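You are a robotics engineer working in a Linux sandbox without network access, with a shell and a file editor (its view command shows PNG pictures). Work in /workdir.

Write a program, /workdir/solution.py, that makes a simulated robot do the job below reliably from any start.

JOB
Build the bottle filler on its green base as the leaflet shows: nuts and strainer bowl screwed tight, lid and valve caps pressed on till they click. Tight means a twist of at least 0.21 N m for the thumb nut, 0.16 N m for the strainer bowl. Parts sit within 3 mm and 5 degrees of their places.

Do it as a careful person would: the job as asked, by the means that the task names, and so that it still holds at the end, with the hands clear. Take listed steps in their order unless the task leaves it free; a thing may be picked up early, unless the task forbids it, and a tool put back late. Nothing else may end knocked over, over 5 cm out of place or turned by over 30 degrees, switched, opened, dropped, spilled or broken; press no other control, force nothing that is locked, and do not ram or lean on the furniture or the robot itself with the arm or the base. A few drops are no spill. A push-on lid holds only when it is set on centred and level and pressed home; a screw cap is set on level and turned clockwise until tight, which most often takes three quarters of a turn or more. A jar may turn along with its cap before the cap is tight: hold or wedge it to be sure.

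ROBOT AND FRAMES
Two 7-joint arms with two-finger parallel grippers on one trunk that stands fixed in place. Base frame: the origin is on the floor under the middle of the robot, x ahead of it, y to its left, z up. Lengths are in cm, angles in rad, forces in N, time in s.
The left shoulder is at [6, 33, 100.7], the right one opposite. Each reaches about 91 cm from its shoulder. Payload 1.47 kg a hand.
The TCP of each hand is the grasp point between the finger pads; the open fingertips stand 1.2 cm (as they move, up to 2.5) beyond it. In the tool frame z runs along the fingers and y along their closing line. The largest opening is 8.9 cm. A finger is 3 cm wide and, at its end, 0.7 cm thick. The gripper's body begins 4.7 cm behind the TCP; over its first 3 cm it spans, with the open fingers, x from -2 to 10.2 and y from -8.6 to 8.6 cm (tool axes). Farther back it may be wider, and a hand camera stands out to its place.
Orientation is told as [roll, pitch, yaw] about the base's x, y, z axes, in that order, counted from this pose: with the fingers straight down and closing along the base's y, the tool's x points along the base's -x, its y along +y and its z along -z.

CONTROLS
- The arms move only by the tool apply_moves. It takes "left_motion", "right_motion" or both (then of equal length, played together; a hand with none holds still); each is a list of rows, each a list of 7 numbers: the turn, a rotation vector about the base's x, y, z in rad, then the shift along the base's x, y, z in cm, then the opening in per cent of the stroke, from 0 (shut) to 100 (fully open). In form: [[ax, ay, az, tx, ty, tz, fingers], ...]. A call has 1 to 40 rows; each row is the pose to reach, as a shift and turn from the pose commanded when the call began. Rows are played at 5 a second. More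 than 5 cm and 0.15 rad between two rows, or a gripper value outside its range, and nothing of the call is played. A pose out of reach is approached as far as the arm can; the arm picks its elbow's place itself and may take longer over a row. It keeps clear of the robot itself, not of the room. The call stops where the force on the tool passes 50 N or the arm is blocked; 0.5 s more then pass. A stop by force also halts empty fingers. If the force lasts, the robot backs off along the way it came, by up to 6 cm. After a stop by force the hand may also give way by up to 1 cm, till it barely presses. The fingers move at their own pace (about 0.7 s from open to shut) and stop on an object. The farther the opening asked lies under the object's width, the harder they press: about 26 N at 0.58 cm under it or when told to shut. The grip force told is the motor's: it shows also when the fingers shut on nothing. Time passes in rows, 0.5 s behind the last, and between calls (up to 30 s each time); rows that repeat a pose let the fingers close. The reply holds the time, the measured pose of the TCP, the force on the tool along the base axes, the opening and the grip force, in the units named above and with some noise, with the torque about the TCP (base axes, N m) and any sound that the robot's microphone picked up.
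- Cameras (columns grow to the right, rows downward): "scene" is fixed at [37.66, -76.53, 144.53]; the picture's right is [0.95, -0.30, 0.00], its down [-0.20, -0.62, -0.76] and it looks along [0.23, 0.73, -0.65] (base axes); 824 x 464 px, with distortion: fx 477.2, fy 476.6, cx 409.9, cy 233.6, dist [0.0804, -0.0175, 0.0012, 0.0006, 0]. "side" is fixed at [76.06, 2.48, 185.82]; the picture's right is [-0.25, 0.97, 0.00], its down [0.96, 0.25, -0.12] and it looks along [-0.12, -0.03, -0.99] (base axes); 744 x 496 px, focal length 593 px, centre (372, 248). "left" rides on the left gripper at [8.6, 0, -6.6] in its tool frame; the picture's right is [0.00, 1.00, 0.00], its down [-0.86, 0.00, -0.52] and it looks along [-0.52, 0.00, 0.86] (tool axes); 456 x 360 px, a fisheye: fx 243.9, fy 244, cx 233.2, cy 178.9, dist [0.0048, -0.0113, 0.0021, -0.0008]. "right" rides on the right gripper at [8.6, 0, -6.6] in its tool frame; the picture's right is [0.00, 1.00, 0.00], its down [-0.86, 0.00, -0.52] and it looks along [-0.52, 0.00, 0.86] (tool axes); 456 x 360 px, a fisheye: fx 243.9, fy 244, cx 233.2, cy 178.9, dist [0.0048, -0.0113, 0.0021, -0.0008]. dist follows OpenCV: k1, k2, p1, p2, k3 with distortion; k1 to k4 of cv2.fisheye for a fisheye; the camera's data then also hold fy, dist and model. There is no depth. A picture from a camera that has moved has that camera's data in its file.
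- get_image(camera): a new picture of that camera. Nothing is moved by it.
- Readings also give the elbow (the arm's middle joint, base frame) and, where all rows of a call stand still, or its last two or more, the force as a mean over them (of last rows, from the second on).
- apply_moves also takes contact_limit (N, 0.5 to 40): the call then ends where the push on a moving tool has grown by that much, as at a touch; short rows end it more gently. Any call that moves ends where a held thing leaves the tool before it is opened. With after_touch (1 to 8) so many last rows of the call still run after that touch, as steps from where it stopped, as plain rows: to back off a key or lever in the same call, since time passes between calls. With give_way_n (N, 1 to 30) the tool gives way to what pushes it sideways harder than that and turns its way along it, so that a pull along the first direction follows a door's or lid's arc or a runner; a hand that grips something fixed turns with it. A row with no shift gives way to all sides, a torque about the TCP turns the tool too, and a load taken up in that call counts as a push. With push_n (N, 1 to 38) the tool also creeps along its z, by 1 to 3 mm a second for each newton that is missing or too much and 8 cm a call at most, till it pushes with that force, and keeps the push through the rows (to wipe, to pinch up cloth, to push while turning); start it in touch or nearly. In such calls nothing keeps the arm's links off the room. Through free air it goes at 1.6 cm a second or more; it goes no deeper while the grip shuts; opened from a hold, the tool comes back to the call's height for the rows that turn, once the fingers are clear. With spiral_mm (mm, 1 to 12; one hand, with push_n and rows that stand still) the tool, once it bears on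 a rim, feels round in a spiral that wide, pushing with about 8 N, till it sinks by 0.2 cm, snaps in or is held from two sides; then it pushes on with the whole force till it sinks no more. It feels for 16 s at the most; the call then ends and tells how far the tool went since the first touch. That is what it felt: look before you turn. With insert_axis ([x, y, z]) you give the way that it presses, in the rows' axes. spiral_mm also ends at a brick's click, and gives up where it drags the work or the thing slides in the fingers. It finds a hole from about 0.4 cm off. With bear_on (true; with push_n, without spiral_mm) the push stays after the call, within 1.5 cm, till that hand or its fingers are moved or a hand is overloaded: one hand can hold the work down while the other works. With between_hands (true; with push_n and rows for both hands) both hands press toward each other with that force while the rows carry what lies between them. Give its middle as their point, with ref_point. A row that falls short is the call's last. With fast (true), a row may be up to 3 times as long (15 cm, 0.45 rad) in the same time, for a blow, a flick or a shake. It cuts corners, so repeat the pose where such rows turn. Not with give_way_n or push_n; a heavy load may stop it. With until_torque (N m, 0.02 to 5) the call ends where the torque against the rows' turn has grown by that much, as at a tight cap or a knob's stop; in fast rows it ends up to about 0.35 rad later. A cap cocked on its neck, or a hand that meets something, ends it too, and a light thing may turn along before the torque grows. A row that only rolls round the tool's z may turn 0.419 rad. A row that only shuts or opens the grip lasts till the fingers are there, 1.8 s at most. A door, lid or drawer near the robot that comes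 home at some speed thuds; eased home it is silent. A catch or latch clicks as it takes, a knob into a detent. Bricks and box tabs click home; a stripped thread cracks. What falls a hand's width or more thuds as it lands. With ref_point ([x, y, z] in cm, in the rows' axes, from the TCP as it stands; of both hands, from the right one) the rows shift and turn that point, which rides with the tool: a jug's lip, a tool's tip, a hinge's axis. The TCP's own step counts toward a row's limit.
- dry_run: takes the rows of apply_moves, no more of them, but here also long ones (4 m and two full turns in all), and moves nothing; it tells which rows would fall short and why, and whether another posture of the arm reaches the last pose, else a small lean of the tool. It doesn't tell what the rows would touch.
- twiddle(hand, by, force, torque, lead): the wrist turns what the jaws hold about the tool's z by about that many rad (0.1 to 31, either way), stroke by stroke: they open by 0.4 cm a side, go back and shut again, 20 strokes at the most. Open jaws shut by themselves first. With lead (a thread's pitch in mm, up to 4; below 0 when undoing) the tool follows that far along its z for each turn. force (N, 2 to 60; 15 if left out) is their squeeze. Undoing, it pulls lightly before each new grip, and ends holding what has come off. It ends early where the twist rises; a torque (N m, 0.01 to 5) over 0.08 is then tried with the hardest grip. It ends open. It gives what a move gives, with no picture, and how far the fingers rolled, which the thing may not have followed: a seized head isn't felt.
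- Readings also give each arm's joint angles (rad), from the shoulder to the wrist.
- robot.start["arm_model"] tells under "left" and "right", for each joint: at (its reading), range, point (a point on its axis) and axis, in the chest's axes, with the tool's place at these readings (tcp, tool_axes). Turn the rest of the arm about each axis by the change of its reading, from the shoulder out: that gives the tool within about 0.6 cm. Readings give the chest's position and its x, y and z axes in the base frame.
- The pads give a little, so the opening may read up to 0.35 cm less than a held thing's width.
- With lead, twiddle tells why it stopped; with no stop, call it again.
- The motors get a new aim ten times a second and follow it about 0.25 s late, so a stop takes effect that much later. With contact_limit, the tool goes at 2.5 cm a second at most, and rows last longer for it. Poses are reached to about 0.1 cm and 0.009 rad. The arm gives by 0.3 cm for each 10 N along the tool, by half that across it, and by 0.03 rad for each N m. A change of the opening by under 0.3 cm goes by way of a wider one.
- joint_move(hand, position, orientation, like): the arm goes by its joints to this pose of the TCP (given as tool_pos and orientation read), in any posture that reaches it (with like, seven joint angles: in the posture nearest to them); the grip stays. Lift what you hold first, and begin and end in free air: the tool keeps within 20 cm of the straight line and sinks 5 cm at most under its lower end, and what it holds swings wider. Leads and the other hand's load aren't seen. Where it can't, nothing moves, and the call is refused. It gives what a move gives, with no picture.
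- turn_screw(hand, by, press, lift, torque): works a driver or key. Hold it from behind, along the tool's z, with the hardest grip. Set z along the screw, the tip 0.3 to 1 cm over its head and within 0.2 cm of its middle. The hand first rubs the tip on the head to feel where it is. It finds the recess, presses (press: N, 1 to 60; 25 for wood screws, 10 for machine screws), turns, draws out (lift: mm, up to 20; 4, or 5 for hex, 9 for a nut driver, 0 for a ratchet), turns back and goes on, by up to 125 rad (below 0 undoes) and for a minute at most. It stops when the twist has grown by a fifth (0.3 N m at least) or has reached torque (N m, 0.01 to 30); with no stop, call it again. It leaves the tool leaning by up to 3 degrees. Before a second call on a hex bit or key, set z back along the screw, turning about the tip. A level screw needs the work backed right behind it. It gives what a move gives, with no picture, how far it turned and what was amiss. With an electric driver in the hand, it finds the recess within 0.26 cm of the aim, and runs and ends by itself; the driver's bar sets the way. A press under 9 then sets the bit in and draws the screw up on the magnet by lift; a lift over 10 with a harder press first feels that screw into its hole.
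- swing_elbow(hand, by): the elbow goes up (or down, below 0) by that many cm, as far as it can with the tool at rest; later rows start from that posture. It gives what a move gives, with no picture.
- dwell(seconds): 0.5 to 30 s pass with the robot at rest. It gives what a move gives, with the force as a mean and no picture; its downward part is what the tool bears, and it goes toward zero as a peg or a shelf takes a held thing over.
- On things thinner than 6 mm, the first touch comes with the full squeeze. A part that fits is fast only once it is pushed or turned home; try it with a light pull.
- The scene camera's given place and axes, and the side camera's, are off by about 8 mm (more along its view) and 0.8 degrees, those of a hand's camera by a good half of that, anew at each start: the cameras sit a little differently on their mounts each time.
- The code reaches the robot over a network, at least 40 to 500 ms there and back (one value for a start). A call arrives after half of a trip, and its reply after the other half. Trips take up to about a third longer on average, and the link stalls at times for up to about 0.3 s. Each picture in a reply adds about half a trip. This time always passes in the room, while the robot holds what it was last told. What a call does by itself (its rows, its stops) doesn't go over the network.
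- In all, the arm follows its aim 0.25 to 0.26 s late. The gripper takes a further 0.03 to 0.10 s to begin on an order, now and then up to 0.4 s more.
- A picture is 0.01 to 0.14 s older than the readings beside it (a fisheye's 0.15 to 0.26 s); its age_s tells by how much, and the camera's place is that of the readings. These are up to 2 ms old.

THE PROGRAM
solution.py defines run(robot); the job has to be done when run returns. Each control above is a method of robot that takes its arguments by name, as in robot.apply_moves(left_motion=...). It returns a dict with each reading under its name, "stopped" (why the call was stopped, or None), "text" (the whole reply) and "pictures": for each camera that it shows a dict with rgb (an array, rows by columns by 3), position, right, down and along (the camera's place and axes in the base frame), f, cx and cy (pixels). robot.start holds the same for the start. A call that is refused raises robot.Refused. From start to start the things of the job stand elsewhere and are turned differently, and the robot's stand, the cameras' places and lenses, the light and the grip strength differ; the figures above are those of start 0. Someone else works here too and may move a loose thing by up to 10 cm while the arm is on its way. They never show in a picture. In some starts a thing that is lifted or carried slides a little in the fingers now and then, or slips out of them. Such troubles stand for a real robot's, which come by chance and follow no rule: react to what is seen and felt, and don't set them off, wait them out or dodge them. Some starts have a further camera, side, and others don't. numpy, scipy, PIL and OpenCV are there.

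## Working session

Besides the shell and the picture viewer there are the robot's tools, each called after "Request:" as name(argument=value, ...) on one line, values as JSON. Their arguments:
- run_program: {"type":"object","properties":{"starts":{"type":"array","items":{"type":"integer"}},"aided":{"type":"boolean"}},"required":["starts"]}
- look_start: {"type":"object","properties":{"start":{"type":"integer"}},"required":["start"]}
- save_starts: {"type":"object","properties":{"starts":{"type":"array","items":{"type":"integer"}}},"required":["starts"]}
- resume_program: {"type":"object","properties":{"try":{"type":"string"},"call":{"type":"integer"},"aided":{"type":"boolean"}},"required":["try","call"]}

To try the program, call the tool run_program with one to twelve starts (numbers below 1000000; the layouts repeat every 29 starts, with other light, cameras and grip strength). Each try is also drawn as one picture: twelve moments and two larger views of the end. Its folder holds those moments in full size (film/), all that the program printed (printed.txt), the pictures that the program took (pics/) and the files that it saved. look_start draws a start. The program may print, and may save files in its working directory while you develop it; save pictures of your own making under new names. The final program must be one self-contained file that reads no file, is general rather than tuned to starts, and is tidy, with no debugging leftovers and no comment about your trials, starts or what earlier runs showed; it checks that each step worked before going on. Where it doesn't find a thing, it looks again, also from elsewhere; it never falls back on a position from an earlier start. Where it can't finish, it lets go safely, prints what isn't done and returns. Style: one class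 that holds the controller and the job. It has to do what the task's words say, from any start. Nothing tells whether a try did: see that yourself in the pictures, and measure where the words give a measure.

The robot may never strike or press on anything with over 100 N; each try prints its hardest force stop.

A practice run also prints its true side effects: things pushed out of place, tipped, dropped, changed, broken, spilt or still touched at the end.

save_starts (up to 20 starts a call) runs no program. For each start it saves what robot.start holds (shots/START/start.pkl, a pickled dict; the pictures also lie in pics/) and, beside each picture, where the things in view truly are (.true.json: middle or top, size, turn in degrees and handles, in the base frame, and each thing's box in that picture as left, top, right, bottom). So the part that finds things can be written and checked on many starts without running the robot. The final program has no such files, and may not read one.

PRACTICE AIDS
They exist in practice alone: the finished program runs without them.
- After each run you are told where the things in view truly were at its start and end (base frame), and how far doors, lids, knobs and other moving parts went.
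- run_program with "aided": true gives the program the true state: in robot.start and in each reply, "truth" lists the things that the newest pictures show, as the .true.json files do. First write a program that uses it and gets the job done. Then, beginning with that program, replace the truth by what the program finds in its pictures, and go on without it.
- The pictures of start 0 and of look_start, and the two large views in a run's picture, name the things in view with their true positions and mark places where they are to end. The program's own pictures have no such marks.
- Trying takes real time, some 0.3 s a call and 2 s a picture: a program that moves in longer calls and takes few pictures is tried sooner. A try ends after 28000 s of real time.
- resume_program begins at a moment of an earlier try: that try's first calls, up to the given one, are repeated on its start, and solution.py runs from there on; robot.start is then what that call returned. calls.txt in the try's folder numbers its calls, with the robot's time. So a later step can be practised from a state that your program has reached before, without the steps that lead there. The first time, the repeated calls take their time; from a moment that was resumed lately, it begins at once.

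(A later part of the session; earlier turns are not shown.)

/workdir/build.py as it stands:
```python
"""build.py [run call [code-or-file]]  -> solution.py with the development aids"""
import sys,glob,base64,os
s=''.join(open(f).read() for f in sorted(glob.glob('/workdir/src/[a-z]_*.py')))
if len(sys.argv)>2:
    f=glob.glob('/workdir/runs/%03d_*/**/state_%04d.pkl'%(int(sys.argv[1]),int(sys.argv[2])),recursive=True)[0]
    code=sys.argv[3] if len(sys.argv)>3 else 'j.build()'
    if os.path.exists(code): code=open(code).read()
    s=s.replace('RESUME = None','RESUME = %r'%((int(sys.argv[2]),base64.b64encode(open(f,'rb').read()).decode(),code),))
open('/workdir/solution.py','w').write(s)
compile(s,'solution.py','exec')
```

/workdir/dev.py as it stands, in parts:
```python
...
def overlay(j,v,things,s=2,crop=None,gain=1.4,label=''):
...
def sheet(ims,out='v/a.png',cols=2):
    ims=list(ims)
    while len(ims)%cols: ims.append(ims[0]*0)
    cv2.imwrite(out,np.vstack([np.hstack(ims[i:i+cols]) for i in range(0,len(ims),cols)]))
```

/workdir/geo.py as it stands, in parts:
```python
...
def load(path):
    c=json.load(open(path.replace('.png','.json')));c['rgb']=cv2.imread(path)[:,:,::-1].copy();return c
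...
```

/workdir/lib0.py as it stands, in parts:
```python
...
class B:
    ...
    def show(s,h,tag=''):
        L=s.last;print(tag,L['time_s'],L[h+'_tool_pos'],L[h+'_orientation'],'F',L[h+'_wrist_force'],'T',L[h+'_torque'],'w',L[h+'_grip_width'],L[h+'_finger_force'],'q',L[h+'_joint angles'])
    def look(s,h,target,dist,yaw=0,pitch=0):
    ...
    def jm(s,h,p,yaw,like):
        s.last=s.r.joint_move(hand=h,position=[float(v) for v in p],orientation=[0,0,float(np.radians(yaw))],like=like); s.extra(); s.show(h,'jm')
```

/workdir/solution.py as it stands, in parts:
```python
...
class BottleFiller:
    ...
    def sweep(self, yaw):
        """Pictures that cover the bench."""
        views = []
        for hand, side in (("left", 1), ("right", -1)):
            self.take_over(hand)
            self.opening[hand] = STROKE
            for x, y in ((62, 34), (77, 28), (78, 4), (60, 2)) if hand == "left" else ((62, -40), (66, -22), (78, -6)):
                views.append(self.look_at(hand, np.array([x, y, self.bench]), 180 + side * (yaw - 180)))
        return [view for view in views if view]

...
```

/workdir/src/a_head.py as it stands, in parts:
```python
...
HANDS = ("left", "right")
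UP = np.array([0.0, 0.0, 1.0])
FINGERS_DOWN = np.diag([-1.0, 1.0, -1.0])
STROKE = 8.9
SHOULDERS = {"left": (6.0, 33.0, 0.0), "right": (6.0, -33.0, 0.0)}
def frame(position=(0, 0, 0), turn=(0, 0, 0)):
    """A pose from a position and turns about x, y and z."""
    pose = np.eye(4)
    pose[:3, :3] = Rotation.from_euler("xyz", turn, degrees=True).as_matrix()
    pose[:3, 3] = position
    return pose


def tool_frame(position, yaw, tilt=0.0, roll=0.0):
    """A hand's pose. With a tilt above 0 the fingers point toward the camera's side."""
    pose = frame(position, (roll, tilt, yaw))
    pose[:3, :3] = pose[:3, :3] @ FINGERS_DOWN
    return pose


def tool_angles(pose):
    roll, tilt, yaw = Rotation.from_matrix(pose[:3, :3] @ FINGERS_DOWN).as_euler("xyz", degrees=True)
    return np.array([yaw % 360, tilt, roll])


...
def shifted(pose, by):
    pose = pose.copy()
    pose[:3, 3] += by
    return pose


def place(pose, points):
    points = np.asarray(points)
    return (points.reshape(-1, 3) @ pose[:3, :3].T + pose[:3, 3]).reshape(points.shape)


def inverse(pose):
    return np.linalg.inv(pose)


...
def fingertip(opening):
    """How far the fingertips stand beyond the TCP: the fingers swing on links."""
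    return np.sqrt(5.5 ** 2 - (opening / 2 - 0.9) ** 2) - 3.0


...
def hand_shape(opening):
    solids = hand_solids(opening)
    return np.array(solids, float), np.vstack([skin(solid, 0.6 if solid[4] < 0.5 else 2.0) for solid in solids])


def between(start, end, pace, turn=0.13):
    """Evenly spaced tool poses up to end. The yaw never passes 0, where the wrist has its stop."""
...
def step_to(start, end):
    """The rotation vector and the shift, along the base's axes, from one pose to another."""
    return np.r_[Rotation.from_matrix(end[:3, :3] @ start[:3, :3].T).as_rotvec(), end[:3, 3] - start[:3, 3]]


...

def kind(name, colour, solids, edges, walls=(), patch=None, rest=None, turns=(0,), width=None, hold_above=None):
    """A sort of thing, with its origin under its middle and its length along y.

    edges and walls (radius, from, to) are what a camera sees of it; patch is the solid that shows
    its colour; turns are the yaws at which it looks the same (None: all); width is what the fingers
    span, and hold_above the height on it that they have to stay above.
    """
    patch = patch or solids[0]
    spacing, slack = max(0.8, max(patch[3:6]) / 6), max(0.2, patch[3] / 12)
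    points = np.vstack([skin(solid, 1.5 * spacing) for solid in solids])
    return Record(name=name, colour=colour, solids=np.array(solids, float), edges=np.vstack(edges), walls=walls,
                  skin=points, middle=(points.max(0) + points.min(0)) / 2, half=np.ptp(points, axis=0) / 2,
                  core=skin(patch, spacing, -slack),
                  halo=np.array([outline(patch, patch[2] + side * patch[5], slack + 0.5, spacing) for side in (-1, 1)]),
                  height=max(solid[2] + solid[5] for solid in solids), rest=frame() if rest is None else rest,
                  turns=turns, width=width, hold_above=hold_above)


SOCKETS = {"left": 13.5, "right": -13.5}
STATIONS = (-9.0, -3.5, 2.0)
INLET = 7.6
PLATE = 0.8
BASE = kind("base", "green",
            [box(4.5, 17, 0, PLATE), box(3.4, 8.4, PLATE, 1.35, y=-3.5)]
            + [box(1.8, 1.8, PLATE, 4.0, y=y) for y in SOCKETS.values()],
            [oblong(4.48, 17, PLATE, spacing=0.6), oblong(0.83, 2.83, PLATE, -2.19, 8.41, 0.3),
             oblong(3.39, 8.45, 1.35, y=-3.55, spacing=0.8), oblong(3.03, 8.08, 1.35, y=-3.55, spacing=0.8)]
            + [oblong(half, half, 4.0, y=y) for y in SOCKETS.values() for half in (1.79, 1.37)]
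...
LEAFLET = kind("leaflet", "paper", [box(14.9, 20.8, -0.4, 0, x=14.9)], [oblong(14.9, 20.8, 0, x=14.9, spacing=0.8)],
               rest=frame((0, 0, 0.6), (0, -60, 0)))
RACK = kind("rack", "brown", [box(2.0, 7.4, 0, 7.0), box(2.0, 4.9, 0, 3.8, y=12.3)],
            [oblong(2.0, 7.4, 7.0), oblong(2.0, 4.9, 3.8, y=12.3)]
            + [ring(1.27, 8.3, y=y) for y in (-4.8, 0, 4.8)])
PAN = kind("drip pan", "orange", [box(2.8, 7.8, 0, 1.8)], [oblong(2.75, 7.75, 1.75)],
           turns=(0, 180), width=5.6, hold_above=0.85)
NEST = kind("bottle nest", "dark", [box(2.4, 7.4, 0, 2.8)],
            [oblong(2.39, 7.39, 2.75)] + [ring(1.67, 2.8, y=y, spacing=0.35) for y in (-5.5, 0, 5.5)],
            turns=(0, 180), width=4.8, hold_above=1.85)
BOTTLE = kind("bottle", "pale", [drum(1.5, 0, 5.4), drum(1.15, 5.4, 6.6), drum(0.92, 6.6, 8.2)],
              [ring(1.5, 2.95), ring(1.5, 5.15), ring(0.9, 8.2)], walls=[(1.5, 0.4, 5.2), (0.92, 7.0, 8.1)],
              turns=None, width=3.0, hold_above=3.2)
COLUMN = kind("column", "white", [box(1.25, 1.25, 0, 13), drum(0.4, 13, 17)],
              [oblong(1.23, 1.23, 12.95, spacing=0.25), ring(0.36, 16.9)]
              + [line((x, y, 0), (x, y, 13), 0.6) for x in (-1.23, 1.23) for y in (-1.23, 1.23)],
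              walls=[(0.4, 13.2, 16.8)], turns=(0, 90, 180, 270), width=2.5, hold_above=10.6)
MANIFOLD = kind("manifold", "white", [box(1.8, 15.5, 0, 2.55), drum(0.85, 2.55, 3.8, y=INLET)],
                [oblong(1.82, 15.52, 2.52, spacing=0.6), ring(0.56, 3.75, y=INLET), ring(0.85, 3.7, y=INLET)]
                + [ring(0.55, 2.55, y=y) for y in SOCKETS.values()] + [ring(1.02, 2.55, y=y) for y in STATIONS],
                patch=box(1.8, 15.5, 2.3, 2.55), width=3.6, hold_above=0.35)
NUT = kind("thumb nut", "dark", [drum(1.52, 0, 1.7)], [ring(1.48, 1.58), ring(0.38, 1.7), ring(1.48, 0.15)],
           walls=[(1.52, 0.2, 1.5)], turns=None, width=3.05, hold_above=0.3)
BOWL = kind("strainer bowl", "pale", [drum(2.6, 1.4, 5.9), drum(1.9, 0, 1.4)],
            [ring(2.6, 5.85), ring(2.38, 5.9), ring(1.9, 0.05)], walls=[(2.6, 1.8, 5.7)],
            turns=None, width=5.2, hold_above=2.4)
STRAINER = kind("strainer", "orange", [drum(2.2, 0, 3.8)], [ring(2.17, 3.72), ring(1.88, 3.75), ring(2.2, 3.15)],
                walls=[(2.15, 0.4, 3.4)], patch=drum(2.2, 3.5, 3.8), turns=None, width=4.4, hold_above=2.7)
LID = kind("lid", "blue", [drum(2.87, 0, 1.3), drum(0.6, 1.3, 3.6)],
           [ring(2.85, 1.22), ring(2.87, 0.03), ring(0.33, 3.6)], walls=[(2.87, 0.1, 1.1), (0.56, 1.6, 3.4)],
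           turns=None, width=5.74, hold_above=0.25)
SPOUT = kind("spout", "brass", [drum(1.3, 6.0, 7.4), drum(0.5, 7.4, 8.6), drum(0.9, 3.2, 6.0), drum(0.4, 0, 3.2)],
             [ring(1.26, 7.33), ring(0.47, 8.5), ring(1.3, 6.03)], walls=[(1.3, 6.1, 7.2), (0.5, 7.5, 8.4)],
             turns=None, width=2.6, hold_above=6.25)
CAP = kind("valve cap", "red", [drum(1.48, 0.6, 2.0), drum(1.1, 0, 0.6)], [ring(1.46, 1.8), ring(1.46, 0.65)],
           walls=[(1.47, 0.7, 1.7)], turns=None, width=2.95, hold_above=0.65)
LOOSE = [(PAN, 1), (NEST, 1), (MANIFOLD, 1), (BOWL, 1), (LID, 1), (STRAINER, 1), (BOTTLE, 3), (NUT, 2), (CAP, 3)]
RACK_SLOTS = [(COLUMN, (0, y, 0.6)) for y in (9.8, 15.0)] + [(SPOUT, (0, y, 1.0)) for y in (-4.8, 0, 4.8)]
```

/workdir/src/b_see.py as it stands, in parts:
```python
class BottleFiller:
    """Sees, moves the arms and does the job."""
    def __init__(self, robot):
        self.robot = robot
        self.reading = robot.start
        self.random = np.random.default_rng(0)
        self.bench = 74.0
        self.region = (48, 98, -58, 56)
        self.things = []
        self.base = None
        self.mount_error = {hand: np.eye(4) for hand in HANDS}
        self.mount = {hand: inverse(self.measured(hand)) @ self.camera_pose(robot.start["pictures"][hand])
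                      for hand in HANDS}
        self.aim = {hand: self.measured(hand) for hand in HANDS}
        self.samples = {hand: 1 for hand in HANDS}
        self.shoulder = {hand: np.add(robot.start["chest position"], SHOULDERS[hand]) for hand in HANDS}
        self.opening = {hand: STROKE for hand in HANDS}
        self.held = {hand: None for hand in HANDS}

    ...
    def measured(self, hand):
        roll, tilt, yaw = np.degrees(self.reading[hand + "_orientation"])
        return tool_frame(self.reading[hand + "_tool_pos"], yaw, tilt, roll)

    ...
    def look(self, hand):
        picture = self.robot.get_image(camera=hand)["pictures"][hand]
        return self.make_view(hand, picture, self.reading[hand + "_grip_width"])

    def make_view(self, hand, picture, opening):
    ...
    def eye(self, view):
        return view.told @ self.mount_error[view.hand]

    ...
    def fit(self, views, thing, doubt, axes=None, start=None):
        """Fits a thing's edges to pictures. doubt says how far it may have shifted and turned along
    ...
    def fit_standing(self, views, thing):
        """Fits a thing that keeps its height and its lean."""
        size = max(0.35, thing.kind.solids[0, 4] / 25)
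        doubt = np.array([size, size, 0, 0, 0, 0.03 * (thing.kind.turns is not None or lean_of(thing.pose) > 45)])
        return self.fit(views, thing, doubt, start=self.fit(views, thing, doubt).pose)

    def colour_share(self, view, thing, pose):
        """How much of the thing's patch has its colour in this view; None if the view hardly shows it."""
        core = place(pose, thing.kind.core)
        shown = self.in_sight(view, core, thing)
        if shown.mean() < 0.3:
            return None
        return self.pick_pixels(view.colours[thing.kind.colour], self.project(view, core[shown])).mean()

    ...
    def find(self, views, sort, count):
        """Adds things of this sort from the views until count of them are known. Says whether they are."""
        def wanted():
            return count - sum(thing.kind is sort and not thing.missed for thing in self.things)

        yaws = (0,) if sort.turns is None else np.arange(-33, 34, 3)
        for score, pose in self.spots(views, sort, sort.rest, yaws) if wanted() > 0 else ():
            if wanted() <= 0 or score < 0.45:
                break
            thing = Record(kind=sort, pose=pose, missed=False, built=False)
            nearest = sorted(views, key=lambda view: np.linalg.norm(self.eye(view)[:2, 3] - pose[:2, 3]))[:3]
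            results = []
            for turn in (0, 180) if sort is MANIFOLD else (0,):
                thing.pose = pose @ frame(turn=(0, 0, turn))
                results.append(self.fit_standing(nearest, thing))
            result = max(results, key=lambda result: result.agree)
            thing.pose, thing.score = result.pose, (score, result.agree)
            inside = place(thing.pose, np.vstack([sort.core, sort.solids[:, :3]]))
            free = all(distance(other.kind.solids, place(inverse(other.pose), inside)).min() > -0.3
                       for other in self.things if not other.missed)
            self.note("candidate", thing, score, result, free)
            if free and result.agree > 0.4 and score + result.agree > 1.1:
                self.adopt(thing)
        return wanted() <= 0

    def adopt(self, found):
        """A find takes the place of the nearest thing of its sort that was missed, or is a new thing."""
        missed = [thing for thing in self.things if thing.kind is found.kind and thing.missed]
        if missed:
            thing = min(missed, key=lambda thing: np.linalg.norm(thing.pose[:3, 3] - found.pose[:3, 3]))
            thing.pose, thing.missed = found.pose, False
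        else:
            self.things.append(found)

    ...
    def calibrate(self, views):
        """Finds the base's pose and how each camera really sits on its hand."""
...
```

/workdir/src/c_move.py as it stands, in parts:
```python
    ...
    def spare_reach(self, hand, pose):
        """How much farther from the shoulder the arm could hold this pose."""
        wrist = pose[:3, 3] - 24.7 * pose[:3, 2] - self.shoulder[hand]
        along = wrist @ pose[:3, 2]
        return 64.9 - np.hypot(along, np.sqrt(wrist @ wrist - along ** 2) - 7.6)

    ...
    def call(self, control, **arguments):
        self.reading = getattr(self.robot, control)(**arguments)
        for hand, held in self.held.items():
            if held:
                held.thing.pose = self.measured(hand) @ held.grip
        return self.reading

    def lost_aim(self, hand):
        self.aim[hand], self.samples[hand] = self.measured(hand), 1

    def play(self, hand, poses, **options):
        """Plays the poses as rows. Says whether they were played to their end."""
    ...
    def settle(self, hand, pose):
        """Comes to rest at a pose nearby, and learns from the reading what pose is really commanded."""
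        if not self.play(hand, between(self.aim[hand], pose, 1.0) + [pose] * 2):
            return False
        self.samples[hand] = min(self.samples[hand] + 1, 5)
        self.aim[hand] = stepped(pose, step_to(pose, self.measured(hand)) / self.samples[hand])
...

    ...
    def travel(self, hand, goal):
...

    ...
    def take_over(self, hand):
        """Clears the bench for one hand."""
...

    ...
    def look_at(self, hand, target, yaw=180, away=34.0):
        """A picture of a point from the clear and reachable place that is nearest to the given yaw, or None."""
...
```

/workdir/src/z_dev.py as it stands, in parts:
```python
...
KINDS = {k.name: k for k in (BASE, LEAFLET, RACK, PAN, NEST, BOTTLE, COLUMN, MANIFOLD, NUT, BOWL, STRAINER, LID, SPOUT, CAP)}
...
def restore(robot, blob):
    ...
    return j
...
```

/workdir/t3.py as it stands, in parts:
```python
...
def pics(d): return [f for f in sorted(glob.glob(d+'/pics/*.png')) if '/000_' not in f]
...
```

```bash
cd /workdir; python3 - <<'E'
a=open('src/a_head.py').read()
a=a.replace('''def kind(name''','''def grasp_frame(sort, yaw, tilt):
    """The tool's pose in a part's frame: the pads span its axis, their low corner at hold_above."""
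    pose, tip = tool_frame((0, 0, 0), yaw, tilt), fingertip(sort.width)
    across, corner = place(pose, [(-0.8 * min(1.0, tilt / 30), 0, tip), (-1.5, 0, tip)])
    return shifted(pose, (-across[0], -across[1], sort.hold_above - corner[2]))


def kind(name''')
open('src/a_head.py','w').write(a)
b=open('src/b_see.py').read()
b=b.replace("        self.base = None\n","        self.base = None\n        self.done = 0\n")
b=b.replace("thing.pose, thing.missed = found.pose, False","thing.pose, thing.missed, thing.sunk = found.pose, False, 0.0")
b=b.replace("thing = Record(kind=sort, pose=pose, missed=False, built=False)","thing = new_thing(sort, pose)")
open('src/b_see.py','w').write(b)
a=open('src/a_head.py').read()
a=a.replace('''SOCKETS = {''','''def new_thing(sort, pose, sunk=0.0):
    """sunk is how deep it stands in its holder; missed, that it wasn't where it was last seen."""
    return Record(kind=sort, pose=pose, sunk=sunk, missed=False, built=sort.width is None)


SOCKETS = {''',1)
a=a.replace("RACK_SLOTS = [(COLUMN, (0, y, 0.6)) for y in (9.8, 15.0)] + [(SPOUT, (0, y, 1.0)) for y in (-4.8, 0, 4.8)]","RACK_SLOTS = [(COLUMN, (0, y, 0.6), 3.2) for y in (9.8, 15.0)] + [(SPOUT, (0, y, 1.0), 6.0) for y in (-4.8, 0, 4.8)]")
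open('src/a_head.py','w').write(a)
E
cat >> src/c_move.py <<'E'

    def sweep(self, yaw):
        """Pictures that cover the bench."""
        views = []
        for hand, side, targets in (("left", 1, ((62, 34), (77, 28), (78, 4), (60, 2))),
                                    ("right", -1, ((62, -40), (66, -22), (78, -6)))):
            self.take_over(hand)
            self.opening[hand] = STROKE
            views += [self.look_at(hand, np.array([x, y, self.bench]), 180 + side * (yaw - 180)) for x, y in targets]
        return [view for view in views if view]

    def survey(self):
        """Calibrates the cameras and finds everything on the bench."""
        for hand in HANDS:
            position = self.shoulder[hand] * (1, 1.2, 0) + (40, 0, self.bench + 27)
            self.call("joint_move", hand=hand, position=position.tolist(), orientation=[0, 0, np.pi],
                      like=[0, 0, 0, 1.7, 0, 1.7, 0])
            self.lost_aim(hand)
        views = self.sweep(180)
        self.search(views, [(BASE, 1), (RACK, 1)])
        self.base = self.all_of(BASE)[0]
        self.things += [new_thing(sort, self.all_of(RACK)[0].pose @ frame(at), sunk) for sort, at, sunk in RACK_SLOTS]
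        close = []
        for hand, side in (("right", -1), ("left", 1)):
            self.take_over(hand)
            for x, y, z, yaw, tilt in ((0, 11, 16, -90, 30), (0, 7, 13, -10, 25), (-4.5, 7, 14, 60, 0),
                                       (-6.5, 5, 16, 120, -20)):
                if self.travel(hand, tool_frame(place(self.base.pose, (x, side * y, z)), 180 + side * yaw, tilt)):
                    close.append(self.look(hand))
        self.calibrate(close)
        self.things = [self.base]
        self.search(views, [(LEAFLET, 1), (RACK, 1)])
        self.things += [new_thing(sort, self.all_of(RACK)[0].pose @ frame(at), sunk) for sort, at, sunk in RACK_SLOTS]
        self.search(views, LOOSE)

    def search(self, views, wanted):
        """Finds things in the views, and sweeps the bench from other sides for those that don't show."""
        for yaw in (None, 120, 240, 180):
            if yaw:
                views[:] = self.sweep(yaw)
            lacking = [sort.name for sort, count in wanted if not self.find(views, sort, count)]
            if not lacking:
                return
        raise RuntimeError("can't find the " + ", ".join(lacking))

    def all_of(self, sort, built=None):
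        return [thing for thing in self.things if thing.kind is sort and built in (None, thing.built)]

    def take_stock(self, view):
        """Marks the loose things that aren't where they were, and looks for them in the same view."""
        for sort, count in LOOSE:
            for thing in self.all_of(sort, built=False):
                share = self.colour_share(view, thing, thing.pose)
                if share is not None and share < 0.45 and not thing.missed:
                    self.note("missed", thing, share)
                    thing.missed = True
            self.find([view], sort, count)
E
cat > src/d_job.py <<'E'

    # ---------------------------------------------------------------- choosing grasps

    def stance_cost(self, hand, pose, opening, rise):
        """How awkward it is for the open hand to stand at this pose and to rise from it; inf if it can't."""
        yaw = tool_angles(pose)[0]
        spare = min(self.spare_reach(hand, pose), self.spare_reach(hand, shifted(pose, UP * rise)))
        if abs(yaw - 180) > 130 or spare < 0.7:
            return np.inf
        cost = 0.5 * max(0.0, 3 - spare) ** 2 + abs(yaw - 180) / 300
        for share in (0, 0.35, 0.7, 1):
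            gaps = self.gaps(shifted(pose, UP * rise * share), *hand_shape(opening))
            if gaps.min() < 0.1:
                return np.inf
            cost += (np.maximum(0, 1.8 - gaps) ** 2).sum() / (1 + 3 * share)
        return cost

    def stances(self, hand, thing, pose, depth, tilt, yaws):
        """The cost of each grasp yaw with the thing standing at this pose."""
        sort, before = thing.kind, thing.pose
        thing.pose = pose
        rise = max(depth, sort.height - sort.hold_above) + 1.0
        costs = [self.stance_cost(hand, pose @ grasp_frame(sort, yaw, tilt), sort.width + SPREAD, rise) for yaw in yaws]
        thing.pose = before
        return np.array(costs)

    def plan(self, thing, seat, hands=HANDS, tilts=range(0, 51, 5)):
        """The cheapest grasp that can both take the thing and put it in its seat, or None."""
        sort, best = thing.kind, None
        yaws = np.arange(0, 360, 10) if sort.turns is None else (90 + np.array(sort.turns + (180, 0))) % 360
        yaws = np.unique(yaws)
        for tilt in tilts:
            for hand in hands:
                if best and best.cost < (tilt / 16) ** 2 + best.floor:
                    continue
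                take = self.stances(hand, thing, thing.pose, thing.sunk, tilt, yaws)
                if np.isinf(take.min()):
                    continue
                put = self.stances(hand, thing, seat.pose, seat.depth, tilt, yaws)
                turn = (yaws[None] - yaws[:, None]) % 360
                cost = take[:, None] + put + np.minimum(turn, 360 - turn) / 300 + (tilt / 16) ** 2
                if sort.turns is not None:
                    cost[~np.isin(turn, sort.turns)] = np.inf
                i, k = np.unravel_index(cost.argmin(), cost.shape)
                if cost[i, k] < (best.cost if best else np.inf):
                    best = Record(thing=thing, hand=hand, cost=cost[i, k], floor=0.0, turn=turn[i, k],
                                  grasp=grasp_frame(sort, yaws[i], tilt))
        return best

    # ---------------------------------------------------------------- taking and putting

    def lower(self, hand, pose, force, pace=0.4):
        """Goes straight to the pose until it meets something. Says whether the way was free."""
        return self.play(hand, between(self.aim[hand], pose, pace) + [pose], contact_limit=force)

    def rise(self, hand, by):
        goal = shifted(self.aim[hand], UP * by)
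        return self.play(hand, between(self.aim[hand], goal, 1.2) + [goal])

    def pick(self, plan):
        """Looks at the thing from above, grips it and lifts it. Says whether the hand holds it."""
        hand, thing, sort = plan.hand, plan.thing, plan.thing.kind
        above = UP * (max(3.0, sort.height - sort.hold_above) + 1.5)
        self.take_over(hand)
        self.opening[hand] = round(sort.width + SPREAD, 2)
        if not self.travel(hand, shifted(thing.pose @ plan.grasp, above)):
            raise RuntimeError("no clear way to the " + sort.name)
        view, expected = self.look(hand), thing.pose
        self.take_stock(view)
        result = self.fit_standing([view], thing)
        self.note("pick", hand, thing, result, self.aim[hand])
        if any(other.missed for other in self.things) or result.agree < 0.45:
            thing.missed = result.agree < 0.45
            return False
        thing.pose = result.pose
        if np.linalg.norm(thing.pose[:3, 3] - expected[:3, 3]) > 1.0:
            return False
        pose = thing.pose @ plan.grasp
        self.settle(hand, shifted(pose, above))
        if not self.lower(hand, pose, 8):
            self.rise(hand, above[2])
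            return False
        self.settle(hand, pose)
        self.grip(hand, sort.width - 0.9)
        width = self.reading[hand + "_grip_width"]
        view = self.look(hand)
        tool = self.measured(hand)
        grip = inverse(tool) @ thing.pose
        grip[1, 3] -= place(grip, (0, 0, sort.hold_above))[1]
        if sort.turns is not None:
            grip[:3, :3] = plan.grasp[:3, :3].T
        thing.pose = tool @ grip
        standing = self.fit_standing([view], thing)
        held = Record(thing=thing, grip=grip, turn=plan.turn, bias=np.eye(4), width=width)
        free = self.fit_held(view, held)
        self.note("gripped", width, thing, standing, free, self.reading[hand + "_wrist_force"])
        if abs(width - sort.width + 0.12) > 0.4:
            self.grip(hand, sort.width + SPREAD)
            self.rise(hand, above[2])
            return False
        held.bias = inverse(thing.pose) @ free.pose
        self.held[hand] = held
        self.rise(hand, thing.sunk + 2.0)
        return True

    def fit_held(self, view, held):
        """Fits the held thing: it can only slide and turn between the pads."""
        axes = view.tool @ frame((0, 0, fingertip(held.thing.kind.width) - 0.7))
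        doubt = np.array([0.2, 0.02, 0.2, 0, 0.04, 0])
        return self.fit([view], held.thing, doubt, axes, view.tool @ held.grip @ held.bias)

    def check_grip(self, hand):
        """Measures how the thing sits in the fingers now."""
        held = self.held[hand]
        view = self.look(hand)
        result = self.fit_held(view, held)
        pose = result.pose @ inverse(held.bias)
        self.note("held", self.reading[hand + "_grip_width"], step_to(view.tool @ held.grip, pose) * (57, 57, 57, 1, 1, 1), result)

    def put(self, hand, seat):
        held = self.held[hand]
        thing = held.thing
        goal = seat.pose @ frame(turn=(0, 0, held.turn))
        pose = goal @ inverse(held.grip)
        above = shifted(pose, UP * (seat.depth + 1.0))
        if not self.travel(hand, above):
            raise RuntimeError("no clear way to put the " + thing.kind.name)
        self.check_grip(hand)
        self.settle(hand, above)
        self.note("above", step_to(above, self.measured(hand)) * (57, 57, 57, 1, 1, 1))
        self.lower(hand, shifted(pose, UP * -0.6), 5, 0.2)
        self.note("down", step_to(pose, self.measured(hand)) * (57, 57, 57, 1, 1, 1), self.reading[hand + "_wrist_force"])
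        self.check_grip(hand)
        return goal

    def let_go(self, hand, goal):
        thing = self.held[hand].thing
        sort = thing.kind
        self.held[hand] = None
        thing.pose = goal
        self.grip(hand, sort.width + SPREAD)
        self.rise(hand, max(3.0, sort.height - sort.hold_above) + 1.0)
        self.settle(hand, self.aim[hand])
        view = self.look(hand)
        result = self.fit_standing([view], thing)
        self.note("placed", thing, result, self.fit([view], thing, np.array([0.2, 0.2, 0.2, 0.02, 0.02, 0.02 * (sort.turns is not None)])))
        thing.pose = result.pose

    def mount_part(self, sort, pose, depth, hands=HANDS, tilts=range(0, 51, 5)):
        seat = Record(pose=pose, depth=depth)
        for _ in range(5):
            plans = [self.plan(thing, seat, hands, tilts) for thing in self.all_of(sort, built=False)]
            plan = min(filter(None, plans), key=lambda plan: plan.cost, default=None)
            if plan is None:
                raise RuntimeError("no grasp for the " + sort.name)
            self.note("plan", plan.hand, plan.thing, plan.grasp, plan.turn, plan.cost)
            if self.pick(plan):
                self.let_go(plan.hand, self.put(plan.hand, seat))
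                plan.thing.built = True
                return plan.thing
            self.search([], LOOSE)
        raise RuntimeError("can't take the " + sort.name)

    # ---------------------------------------------------------------- the job

    def on_base(self, y, z):
        return self.base.pose @ frame((0, y, z))

    def steps(self):
        yield lambda: self.survey()
        yield lambda: self.mount_part(PAN, self.on_base(STATIONS[1], PLATE), 0.55)
        yield lambda: self.mount_part(NEST, self.on_base(STATIONS[1], PLATE + 0.2), 1.6)
        for y in STATIONS:
            yield lambda y=y: self.mount_part(BOTTLE, self.on_base(y, PLATE + 0.4), 2.6)
        for y in SOCKETS.values():
            yield lambda y=y: self.mount_part(COLUMN, self.on_base(y, PLATE), 3.2)
        yield lambda: self.mount_part(MANIFOLD, self.on_base(0, PLATE + 13), 4.0)

    def build(self):
        for step in list(self.steps())[self.done:]:
            step()
            self.done += 1
            self.checkpoint()

    def work(self):
        self.build()


def run(robot):
    BottleFiller(robot).work()
E
sed -i 's/^STROKE = 8.9/STROKE = 8.9\nSPREAD = 1.5/' src/a_head.py
cat > t7.py <<'E'
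from t4 import *
def world(s):
    d=glob.glob(f'runs/00[89]_start{s}')[0]; j=mk(s); vs=views(j,pics(d))
    j.mount_error,j.bench,bp=pickle.load(open('/tmp/cal%d.pkl'%s,'rb'))
    j.base=new_thing(BASE,bp); j.things=[j.base]; ov=vs[:7]
    j.search(ov,[(LEAFLET,1),(RACK,1)])
    j.things += [new_thing(sort, j.all_of(RACK)[0].pose @ frame(at), sunk) for sort, at, sunk in RACK_SLOTS]
    j.search(ov,LOOSE); return j
def sim(j,sort,pose,depth,hands=HANDS,tilts=range(0,51,5)):
    t=time.time(); seat=Record(pose=pose,depth=depth)
    plans=[j.plan(x,seat,hands,tilts) for x in j.all_of(sort,built=False)]
    p=min(filter(None,plans),key=lambda p:p.cost,default=None)
    if not p: print('NO PLAN',sort.name); j.all_of(sort,built=False)[0].pose=pose; j.all_of(sort,built=False)[0].built=True; return
    print(sort.name,p.hand,p.thing.pose[:2,3],'take',tool_angles(p.thing.pose@p.grasp)[:2],'turn',p.turn,'cost %.1f t %.1f'%(p.cost,time.time()-t))
    p.thing.pose=pose;p.thing.built=True
if __name__=='__main__':
    j=world(int(sys.argv[1])); B=j.on_base
    sim(j,PAN,B(-3.5,.8),.55); sim(j,NEST,B(-3.5,1),1.6)
    for y in STATIONS: sim(j,BOTTLE,B(y,1.2),2.6)
    for y in (28,-50): sim(j,NUT,frame((57,y,j.bench)),0)
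    for y in SOCKETS.values(): sim(j,COLUMN,B(y,.8),3.2)
    sim(j,MANIFOLD,B(0,13.8),4)
    for x,y in zip(j.all_of(NUT),(13.5,-13.5)): x.pose=B(y,16.35)
    j.all_of(BOWL)[0].pose=frame((57,8,j.bench))
    sim(j,BOWL,B(INLET,16.35),1.25,tilts=[0]); sim(j,STRAINER,B(INLET,19.6),2.6); sim(j,LID,B(INLET,21.4),1.0)
    for y in STATIONS[::-1]: sim(j,SPOUT,B(y,16.35-6),6)
    for y in STATIONS[::-1]: sim(j,CAP,B(y,16.35+1.4),1.2)
E
export OMP_NUM_THREADS=1 OPENBLAS_NUM_THREADS=1; python3 t7.py 1
```

```text
drip pan left [57.75 27.77] take [83.77 15.  ] turn 0 cost 7.1 t 0.3
bottle nest left [67.84 27.6 ] take [88.47 15.  ] turn 0 cost 7.1 t 0.2
bottle left [78.49 24.33] take [150.  15.] turn 340 cost 6.4 t 7.4
bottle left [75.95 40.2 ] take [120.  10.] turn 0 cost 5.4 t 5.1
bottle left [75.1  31.94] take [150.   5.] turn 330 cost 5.0 t 3.0
thumb nut left [79.93 10.54] take [180.  20.] turn 0 cost 9.4 t 5.0
thumb nut right [78.93 -0.53] take [220.  25.] turn 240 cost 14.2 t 1.7
column right [ 72.94 -27.68] take [269.2  35. ] turn 270 cost 8.7 t 0.5
column right [ 73.02 -22.48] take [179.2   5. ] turn 0 cost 3.3 t 0.2
manifold left [55.78  2.4 ] take [94.89 20.  ] turn 0 cost 7.5 t 0.4
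NO PLAN strainer bowl
strainer right [ 57.04 -30.15] take [190.  25.] turn 10 cost 7.5 t 3.4
lid right [ 55.95 -44.88] take [190.  25.] turn 20 cost 7.6 t 2.7
spout right [ 72.87 -32.68] take [259.2  25. ] turn 0 cost 11.1 t 9.5
spout right [ 72.81 -37.48] take [249.2  15. ] turn 350 cost 7.9 t 7.2
spout right [ 72.74 -42.28] take [199.2  10. ] turn 50 cost 7.7 t 2.7
valve cap right [ 60.92 -36.85] take [200.  20.] turn 60 cost 9.2 t 10.0
valve cap right [ 66.   -24.83] take [190.  10.] turn 50 cost 6.1 t 6.8
valve cap right [ 64.78 -31.91] take [190.  10.] turn 60 cost 6.0 t 3.4
```

```bash
cd /workdir; python3 build.py
```

```text
(no output)
```

Request:
run_program(starts=[1])

```text
start 1: the program crashed; ended at 220 s after 122 calls; force stops 0; side effects: none; picture: runs/010_start1/film.png
truly, at the start (base frame, cm): drip pan middle [57.6, 27.5, 74.9], turned -96.0 degrees; bottle nest middle [67.8, 27.6, 75.4], turned -91.0 degrees; sample bottle middle [75.7, 40.2, 78.1], turned -110.0 degrees; sample bottle middle [75.0, 32.0, 78.1], turned -121.0 degrees; sample bottle middle [78.4, 24.5, 78.1], turned -97.0 degrees; filler column middle [73.0, -22.5, 83.1], turned -90.0 degrees; filler column middle [73.0, -27.7, 83.1], turned -90.0 degrees; manifold middle [55.8, 2.3, 75.9], turned -85.0 degrees; filling spout middle [73.0, -32.7, 79.3], turned -90.0 degrees; filling spout middle [73.0, -37.5, 79.3], turned -90.0 degrees; filling spout middle [73.0, -42.3, 79.3], turned -90.0 degrees; strainer middle [57.1, -30.2, 75.9], turned -82.0 degrees; thumb nut middle [79.9, 10.6, 74.8], turned -108.0 degrees; thumb nut middle [79.1, -0.4, 74.8], turned -112.0 degrees; valve cap middle [66.1, -24.8, 75.0], turned -103.0 degrees; valve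 cap middle [64.9, -32.0, 75.0], turned -84.0 degrees
truly, at the end (base frame, cm): drip pan middle [69.4, -2.4, 75.9], turned -90.0 degrees; bottle nest middle [69.3, -2.4, 76.8], turned -90.0 degrees; sample bottle middle [70.3, 34.9, 75.5], turned -42.0 degrees; sample bottle middle [75.0, 32.0, 78.1], turned -121.0 degrees; sample bottle middle [69.3, -7.9, 79.9], turned -118.0 degrees; filler column middle [73.0, -22.5, 83.1], turned -90.0 degrees; filler column middle [73.0, -27.7, 83.1], turned -90.0 degrees; manifold middle [55.8, 2.3, 75.9], turned -85.0 degrees; filling spout middle [73.0, -32.7, 79.3], turned -90.0 degrees; filling spout middle [73.0, -37.5, 79.3], turned -90.0 degrees; filling spout middle [73.0, -42.3, 79.3], turned -90.0 degrees; strainer middle [57.1, -30.2, 75.9], turned -82.0 degrees; thumb nut middle [79.9, 10.6, 74.8], turned -108.0 degrees; thumb nut middle [79.1, -0.4, 74.8], turned -112.0 degrees; valve cap middle [66.1, -24.8, 75.0], turned -103.0 degrees; valve cap middle [64.9, -32.0, 75.0], turned -84.0 degrees
1 gripped 3.02 bottle [78.57 24.38 74.06] rpy [-0.  0.  0.] [[78.59 24.34 74.06] rpy [-0.  0.  0.] agree 0.66 n 99] [[78.3  24.43 74.02] rpy [1.2 2.2 0. ] agree 0.70 n 98] [0.7, -0.3, -0.8]
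#105 held 3.02 [ 0.06  0.05  0.   -0.07  0.12 -0.01] [[68.92 -7.85 78.9 ] rpy [  1.3   2.6 -20.5] agree 0.50 n 94]
#106 above [ 0.13  0.11  0.02 -0.02  0.    0.06]
#107   > stopped in row 20 (left hand): the force on the tool changed by as much as was asked; the commanded pose now lies on the row's line, as far along as the tool got
#107 down [ 0.09  0.07  0.02  0.01 -0.04  0.58] [-0.8, 0.2, 1.2]
#108 held 3.02 [-0.47 -0.39 -0.    0.    0.04  0.01] [[69.15 -8.04 75.87] rpy [  0.9   2.  -20.5] agree 0.56 n 79]
#112 placed bottle [69.4  -8.03 75.26] rpy [  0.    0.  -20.5] [[69.21 -7.88 75.26] rpy [  0.    0.  -20.5] agree 0.71 n 113] [[69.32 -8.   75.71] rpy [ -0.2   0.3 -20.5] agree 0.83 n 115]
#112 plan left bottle [75.98 40.2  74.06] rpy [0. 0. 0.] [-0.08  0.14  5.89] ytr [120.  10.   0.] 350 5.64
#115 pick left bottle [75.98 40.2  74.06] rpy [0. 0. 0.] [[75.86 40.08 74.06] rpy [0. 0. 0.] agree 0.87 n 128] [75.9  40.32 86.48] ytr [120.  10.  -0.]
#120 gripped 2.94 bottle [75.83 40.07 74.06] rpy [-0.  0.  0.] [[75.95 40.   74.06] rpy [-0.  0.  0.] agree 0.71 n 89] [[75.69 40.26 73.98] rpy [2.  1.4 0. ] agree 0.80 n 81] [0.8, -0.1, -0.1]
#122   > heard: thud | stopped in row 10 (left hand): the held thing left the tool; the commanded pose is now the measured one
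Traceback (most recent call last):
  File "solution.py", line 1027, in run
    j = BottleFiller(Spy(robot)); j.work()
                                  ~~~~~~^^
  File "solution.py", line 970, in work
    self.build()
    ~~~~~~~~~~^^
  File "solution.py", line 965, in build
    step()
    ~~~~^^
  File "solution.py", line 958, in <lambda>
    yield lambda y=y: self.mount_part(BOTTLE, self.on_base(y, PLATE + 0.4), 2.6)
                      ~~~~~~~~~~~~~~~^^^^^^^^^^^^^^^^^^^^^^^^^^^^^^^^^^^^^^^^^^^
  File "solution.py", line 942, in mount_part
    self.let_go(plan.hand, self.put(plan.hand, seat))
                           ~~~~~~~~^^^^^^^^^^^^^^^^^
  File "solution.py", line 911, in put
    raise RuntimeError("no clear way to put the " + thing.kind.name)
RuntimeError: no clear way to put the bottle
```

```bash
cd /workdir; cut -c1-260 runs/010_start1/printed.txt | head -30; tail -12 runs/010_start1/calls.txt; ls runs/010_start1
```

```text
#51 calibration [69.49  0.97 74.06 -0.53 -0.46 -0.35 -0.63 -0.    0.    0.01 -0.05 -0.12  0.67 -0.01 -0.01  0.01] 0.35
#51 plan left drip pan [57.82 27.75 74.06] rpy [ 0.   0.  -6.4] [-0.    0.17  3.33] ytr [90. 15.  0.] 0 7.13
#55 pick left drip pan [57.82 27.75 74.06] rpy [ 0.   0.  -6.4] [[57.65 27.22 74.06] rpy [ 0.   0.  -6.8] agree 0.78 n 102] [57.83 27.93 81.88] ytr [83.6 15.   0. ]
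#60 gripped 5.64 drip pan [57.66 27.22 74.06] rpy [ 0.1  0.1 -6.8] [[57.74 27.26 74.06] rpy [ 0.1  0.1 -7.1] agree 0.76 n 91] [[57.73 27.47 73.93] rpy [-1.1  0.2 -6.9] agree 0.65 n 92] [-0.3, 0.0, 0.4]
#64 held 5.60 [ 1.08 -0.01 -0.    0.04 -0.16  0.16] [[69.54 -2.6  76.51] rpy [-0.   0.1 -0.6] agree 0.96 n 82]
#65 above [-0.01  0.    0.03  0.01 -0.04  0.01]
#66   > stopped in row 10 (left hand): the force on the tool changed by as much as was asked; the commanded pose now lies on the row's line, as far along as the tool got
#66 down [ 0.1  -0.    0.03 -0.03 -0.14  0.2 ] [0.5, -1.0, 1.9]
#67 held 5.60 [ 1.59 -0.02 -0.    0.05 -0.11  0.21] [[69.48 -2.57 75.21] rpy [ 0.6  0.1 -0.6] agree 0.90 n 78]
#71 placed drip pan [69.45 -2.53 74.86] rpy [ 0.   0.  -0.5] [[69.6  -2.64 74.86] rpy [ 0.   0.  -0.3] agree 0.82 n 102] [[69.58 -2.61 74.65] rpy [ 1.4  0.2 -0.6] agree 0.97 n 102]
#71 plan left bottle nest [67.89 27.63 74.06] rpy [ 0.   0.  -1.4] [-0.    0.21  4.45] ytr [90. 15.  0.] 0 7.23
#74 missed bottle nest [67.89 27.63 74.06] rpy [ 0.   0.  -1.4] 0.24
#74 missed thumb nut [79.94 10.53 74.06] rpy [0. 0. 0.] 0.43
#74 pick left bottle nest [64.86 35.15 74.06] rpy [ 0.   0.  -2.9] [[64.86 35.15 74.06] rpy [ 0.   0.  -2.9] agree 0.86 n 135] [67.89 27.88 83.01] ytr [88.6 15.  -0.1]
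#74 plan left bottle nest [64.86 35.15 74.06] rpy [ 0.   0.  -2.9] [-0.    0.21  4.45] ytr [90. 15.  0.] 0 6.82
#77 pick left bottle nest [64.86 35.15 74.06] rpy [ 0.   0.  -2.9] [[64.78 35.13 74.06] rpy [ 0.   0.  -2.6] agree 0.91 n 181] [64.88 35.38 83.01] ytr [87.1 15.  -0. ]
#82 gripped 4.82 bottle nest [64.79 35.13 74.06] rpy [-0.1  0.2 -2.7] [[64.83 35.09 74.06] rpy [-0.1  0.2 -2.6] agree 0.77 n 161] [[64.79 35.12 74.01] rpy [ 0.1  0.3 -2.7] agree 0.82 n 161] [-0.6, 0.5, 0.6]
#86 held 4.82 [-0.39  0.01  0.    0.05  0.11 -0.31] [[69.62 -2.53 77.29] rpy [-0.2  0.3 -0.8] agree 0.76 n 161]
#87 above [-0.18  0.11 -0.17  0.08  0.02 -0.  ]
#88   > stopped in row 7 (left hand): the force on the tool changed by as much as was asked; the commanded pose now lies on the row's line, as far along as the tool got
#88 down [-0.19 -0.49 -0.35  0.06 -0.08  2.04] [0.2, 0.6, -0.3]
#89 held 4.82 [-0.39  0.01 -0.    0.05  0.1  -0.28] [[69.55 -2.64 76.8 ] rpy [-0.3 -0.3 -0.8] agree 0.75 n 161]
#93 placed bottle nest [69.45 -2.53 75.06] rpy [ 0.   0.  -0.5] [[69.48 -2.33 75.06] rpy [ 0.   0.  -0.3] agree 0.81 n 181] [[69.46 -2.5  75.37] rpy [ 0.1  0.4 -0.3] agree 0.96 n 181]
#93 plan left bottle [78.52 24.32 74.06] rpy [0. 0. 0.] [-0.22  0.13  5.97] ytr [150.  15.   0.] 340 6.40
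#96 pick left bottle [78.52 24.32 74.06] rpy [0. 0. 0.] [[78.58 24.39 74.06] rpy [0. 0. 0.] agree 0.78 n 129] [78.3  24.46 86.51] ytr [150.   15.    0.2]
#101 gripped 3.02 bottle [78.57 24.38 74.06] rpy [-0.  0.  0.] [[78.59 24.34 74.06] rpy [-0.  0.  0.] agree 0.66 n 99] [[78.3  24.43 74.02] rpy [1.2 2.2 0. ] agree 0.70 n 98] [0.7, -0.3, -0.8]
#105 held 3.02 [ 0.06  0.05  0.   -0.07  0.12 -0.01] [[68.92 -7.85 78.9 ] rpy [  1.3   2.6 -20.5] agree 0.50 n 94]
#106 above [ 0.13  0.11  0.02 -0.02  0.    0.06]
#107   > stopped in row 20 (left hand): the force on the tool changed by as much as was asked; the commanded pose now lies on the row's line, as far along as the tool got
#107 down [ 0.09  0.07  0.02  0.01 -0.04  0.58] [-0.8, 0.2, 1.2]
111 196.5 s apply_moves
112 196.6 s get_image
113 205.8 s apply_moves
114 207.0 s apply_moves
115 207.1 s get_image
116 208.6 s apply_moves
117 212.8 s apply_moves
118 214.1 s apply_moves
119 215.8 s apply_moves
120 215.9 s get_image
121 217.4 s apply_moves
122 220.2 s apply_moves
calls.txt
film
film.png
pics
printed.txt
solution.py
state_0051.pkl
state_0071.pkl
state_0093.pkl
state_0112.pkl
```

View /workdir/runs/010_start1/film.png

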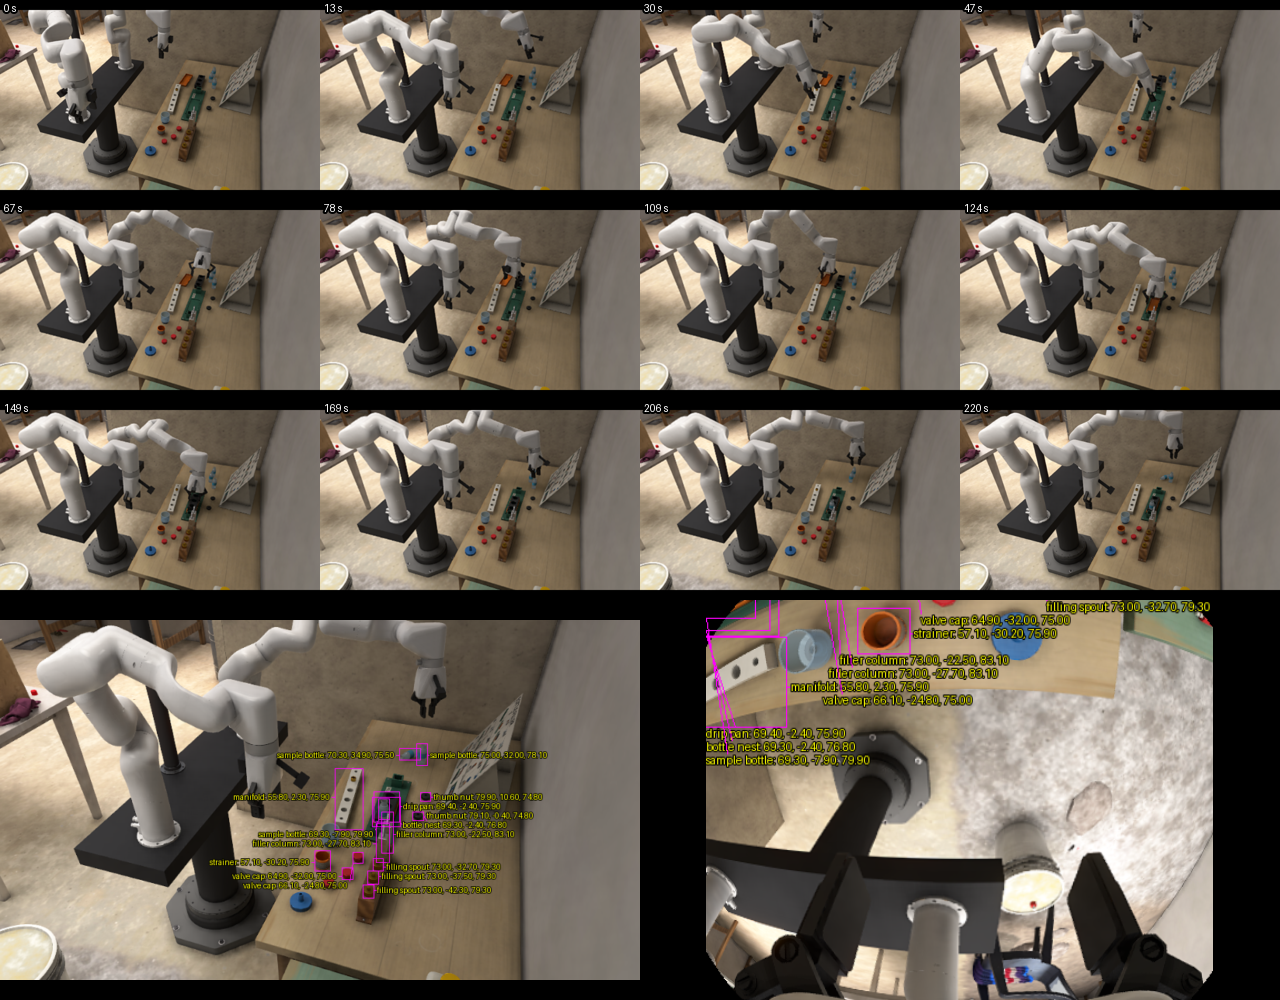

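```bash
cd /workdir; cat >> dev.py <<'E'
import io
def rundir(run,s=None): return sorted(glob.glob(f'/workdir/runs/{run:03d}_'+('*' if s is None else f'start{s}')))[0]
def state(d,call=None):
    fs=sorted(glob.glob(d+'/state_*.pkl'))
    f=[f for f in fs if call is None or int(f[-8:-4])<=call]
    f=f[-1] if f else fs[0]
    j=restore(Record(start=None,Refused=RuntimeError),open(f,'rb').read())
    for t in j.things:
        t.kind=KINDS[t.kind.name]
    return j
def picfile(d,call):
    calls=[int(l.split()[0]) for l in open(d+'/calls.txt') if 'get_image' in l]
    fs=[f for f in sorted(glob.glob(d+'/pics/*.png')) if '/000_' not in f]
    return fs[calls.index(call)-(len(calls)-len(fs))]
def P(j,d,call,opening=8.9):
    f=picfile(d,call)
    return j.make_view('left' if 'left' in f else 'right',geo.load(f),opening)
E
cat > t8.py <<'E'
from dev import *
d=rundir(10); j=state(d,51); j.things=[]
ims=[]
for c,k,p,yaw,w in ((55,PAN,(57.6,27.5,74),-6.4,7.1),(60,PAN,(57.6,27.5,74),-6.4,5.6),(71,PAN,(69.4,-2.4,75),-.4,7.1),(82,NEST,(64.79,35.13,74),-2.7,4.8),(96,BOTTLE,(78.4,24.5,74),0,4.5),(101,BOTTLE,(78.4,24.5,74),0,3)):
    v=P(j,d,c,w); ims.append(overlay(j,v,[new_thing(k,frame(p,(0,0,yaw)))],s=2,gain=1.2)[:,130:790])
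sheet(ims,cols=3)
E
python3 t8.py
```

```text
(no output)
```

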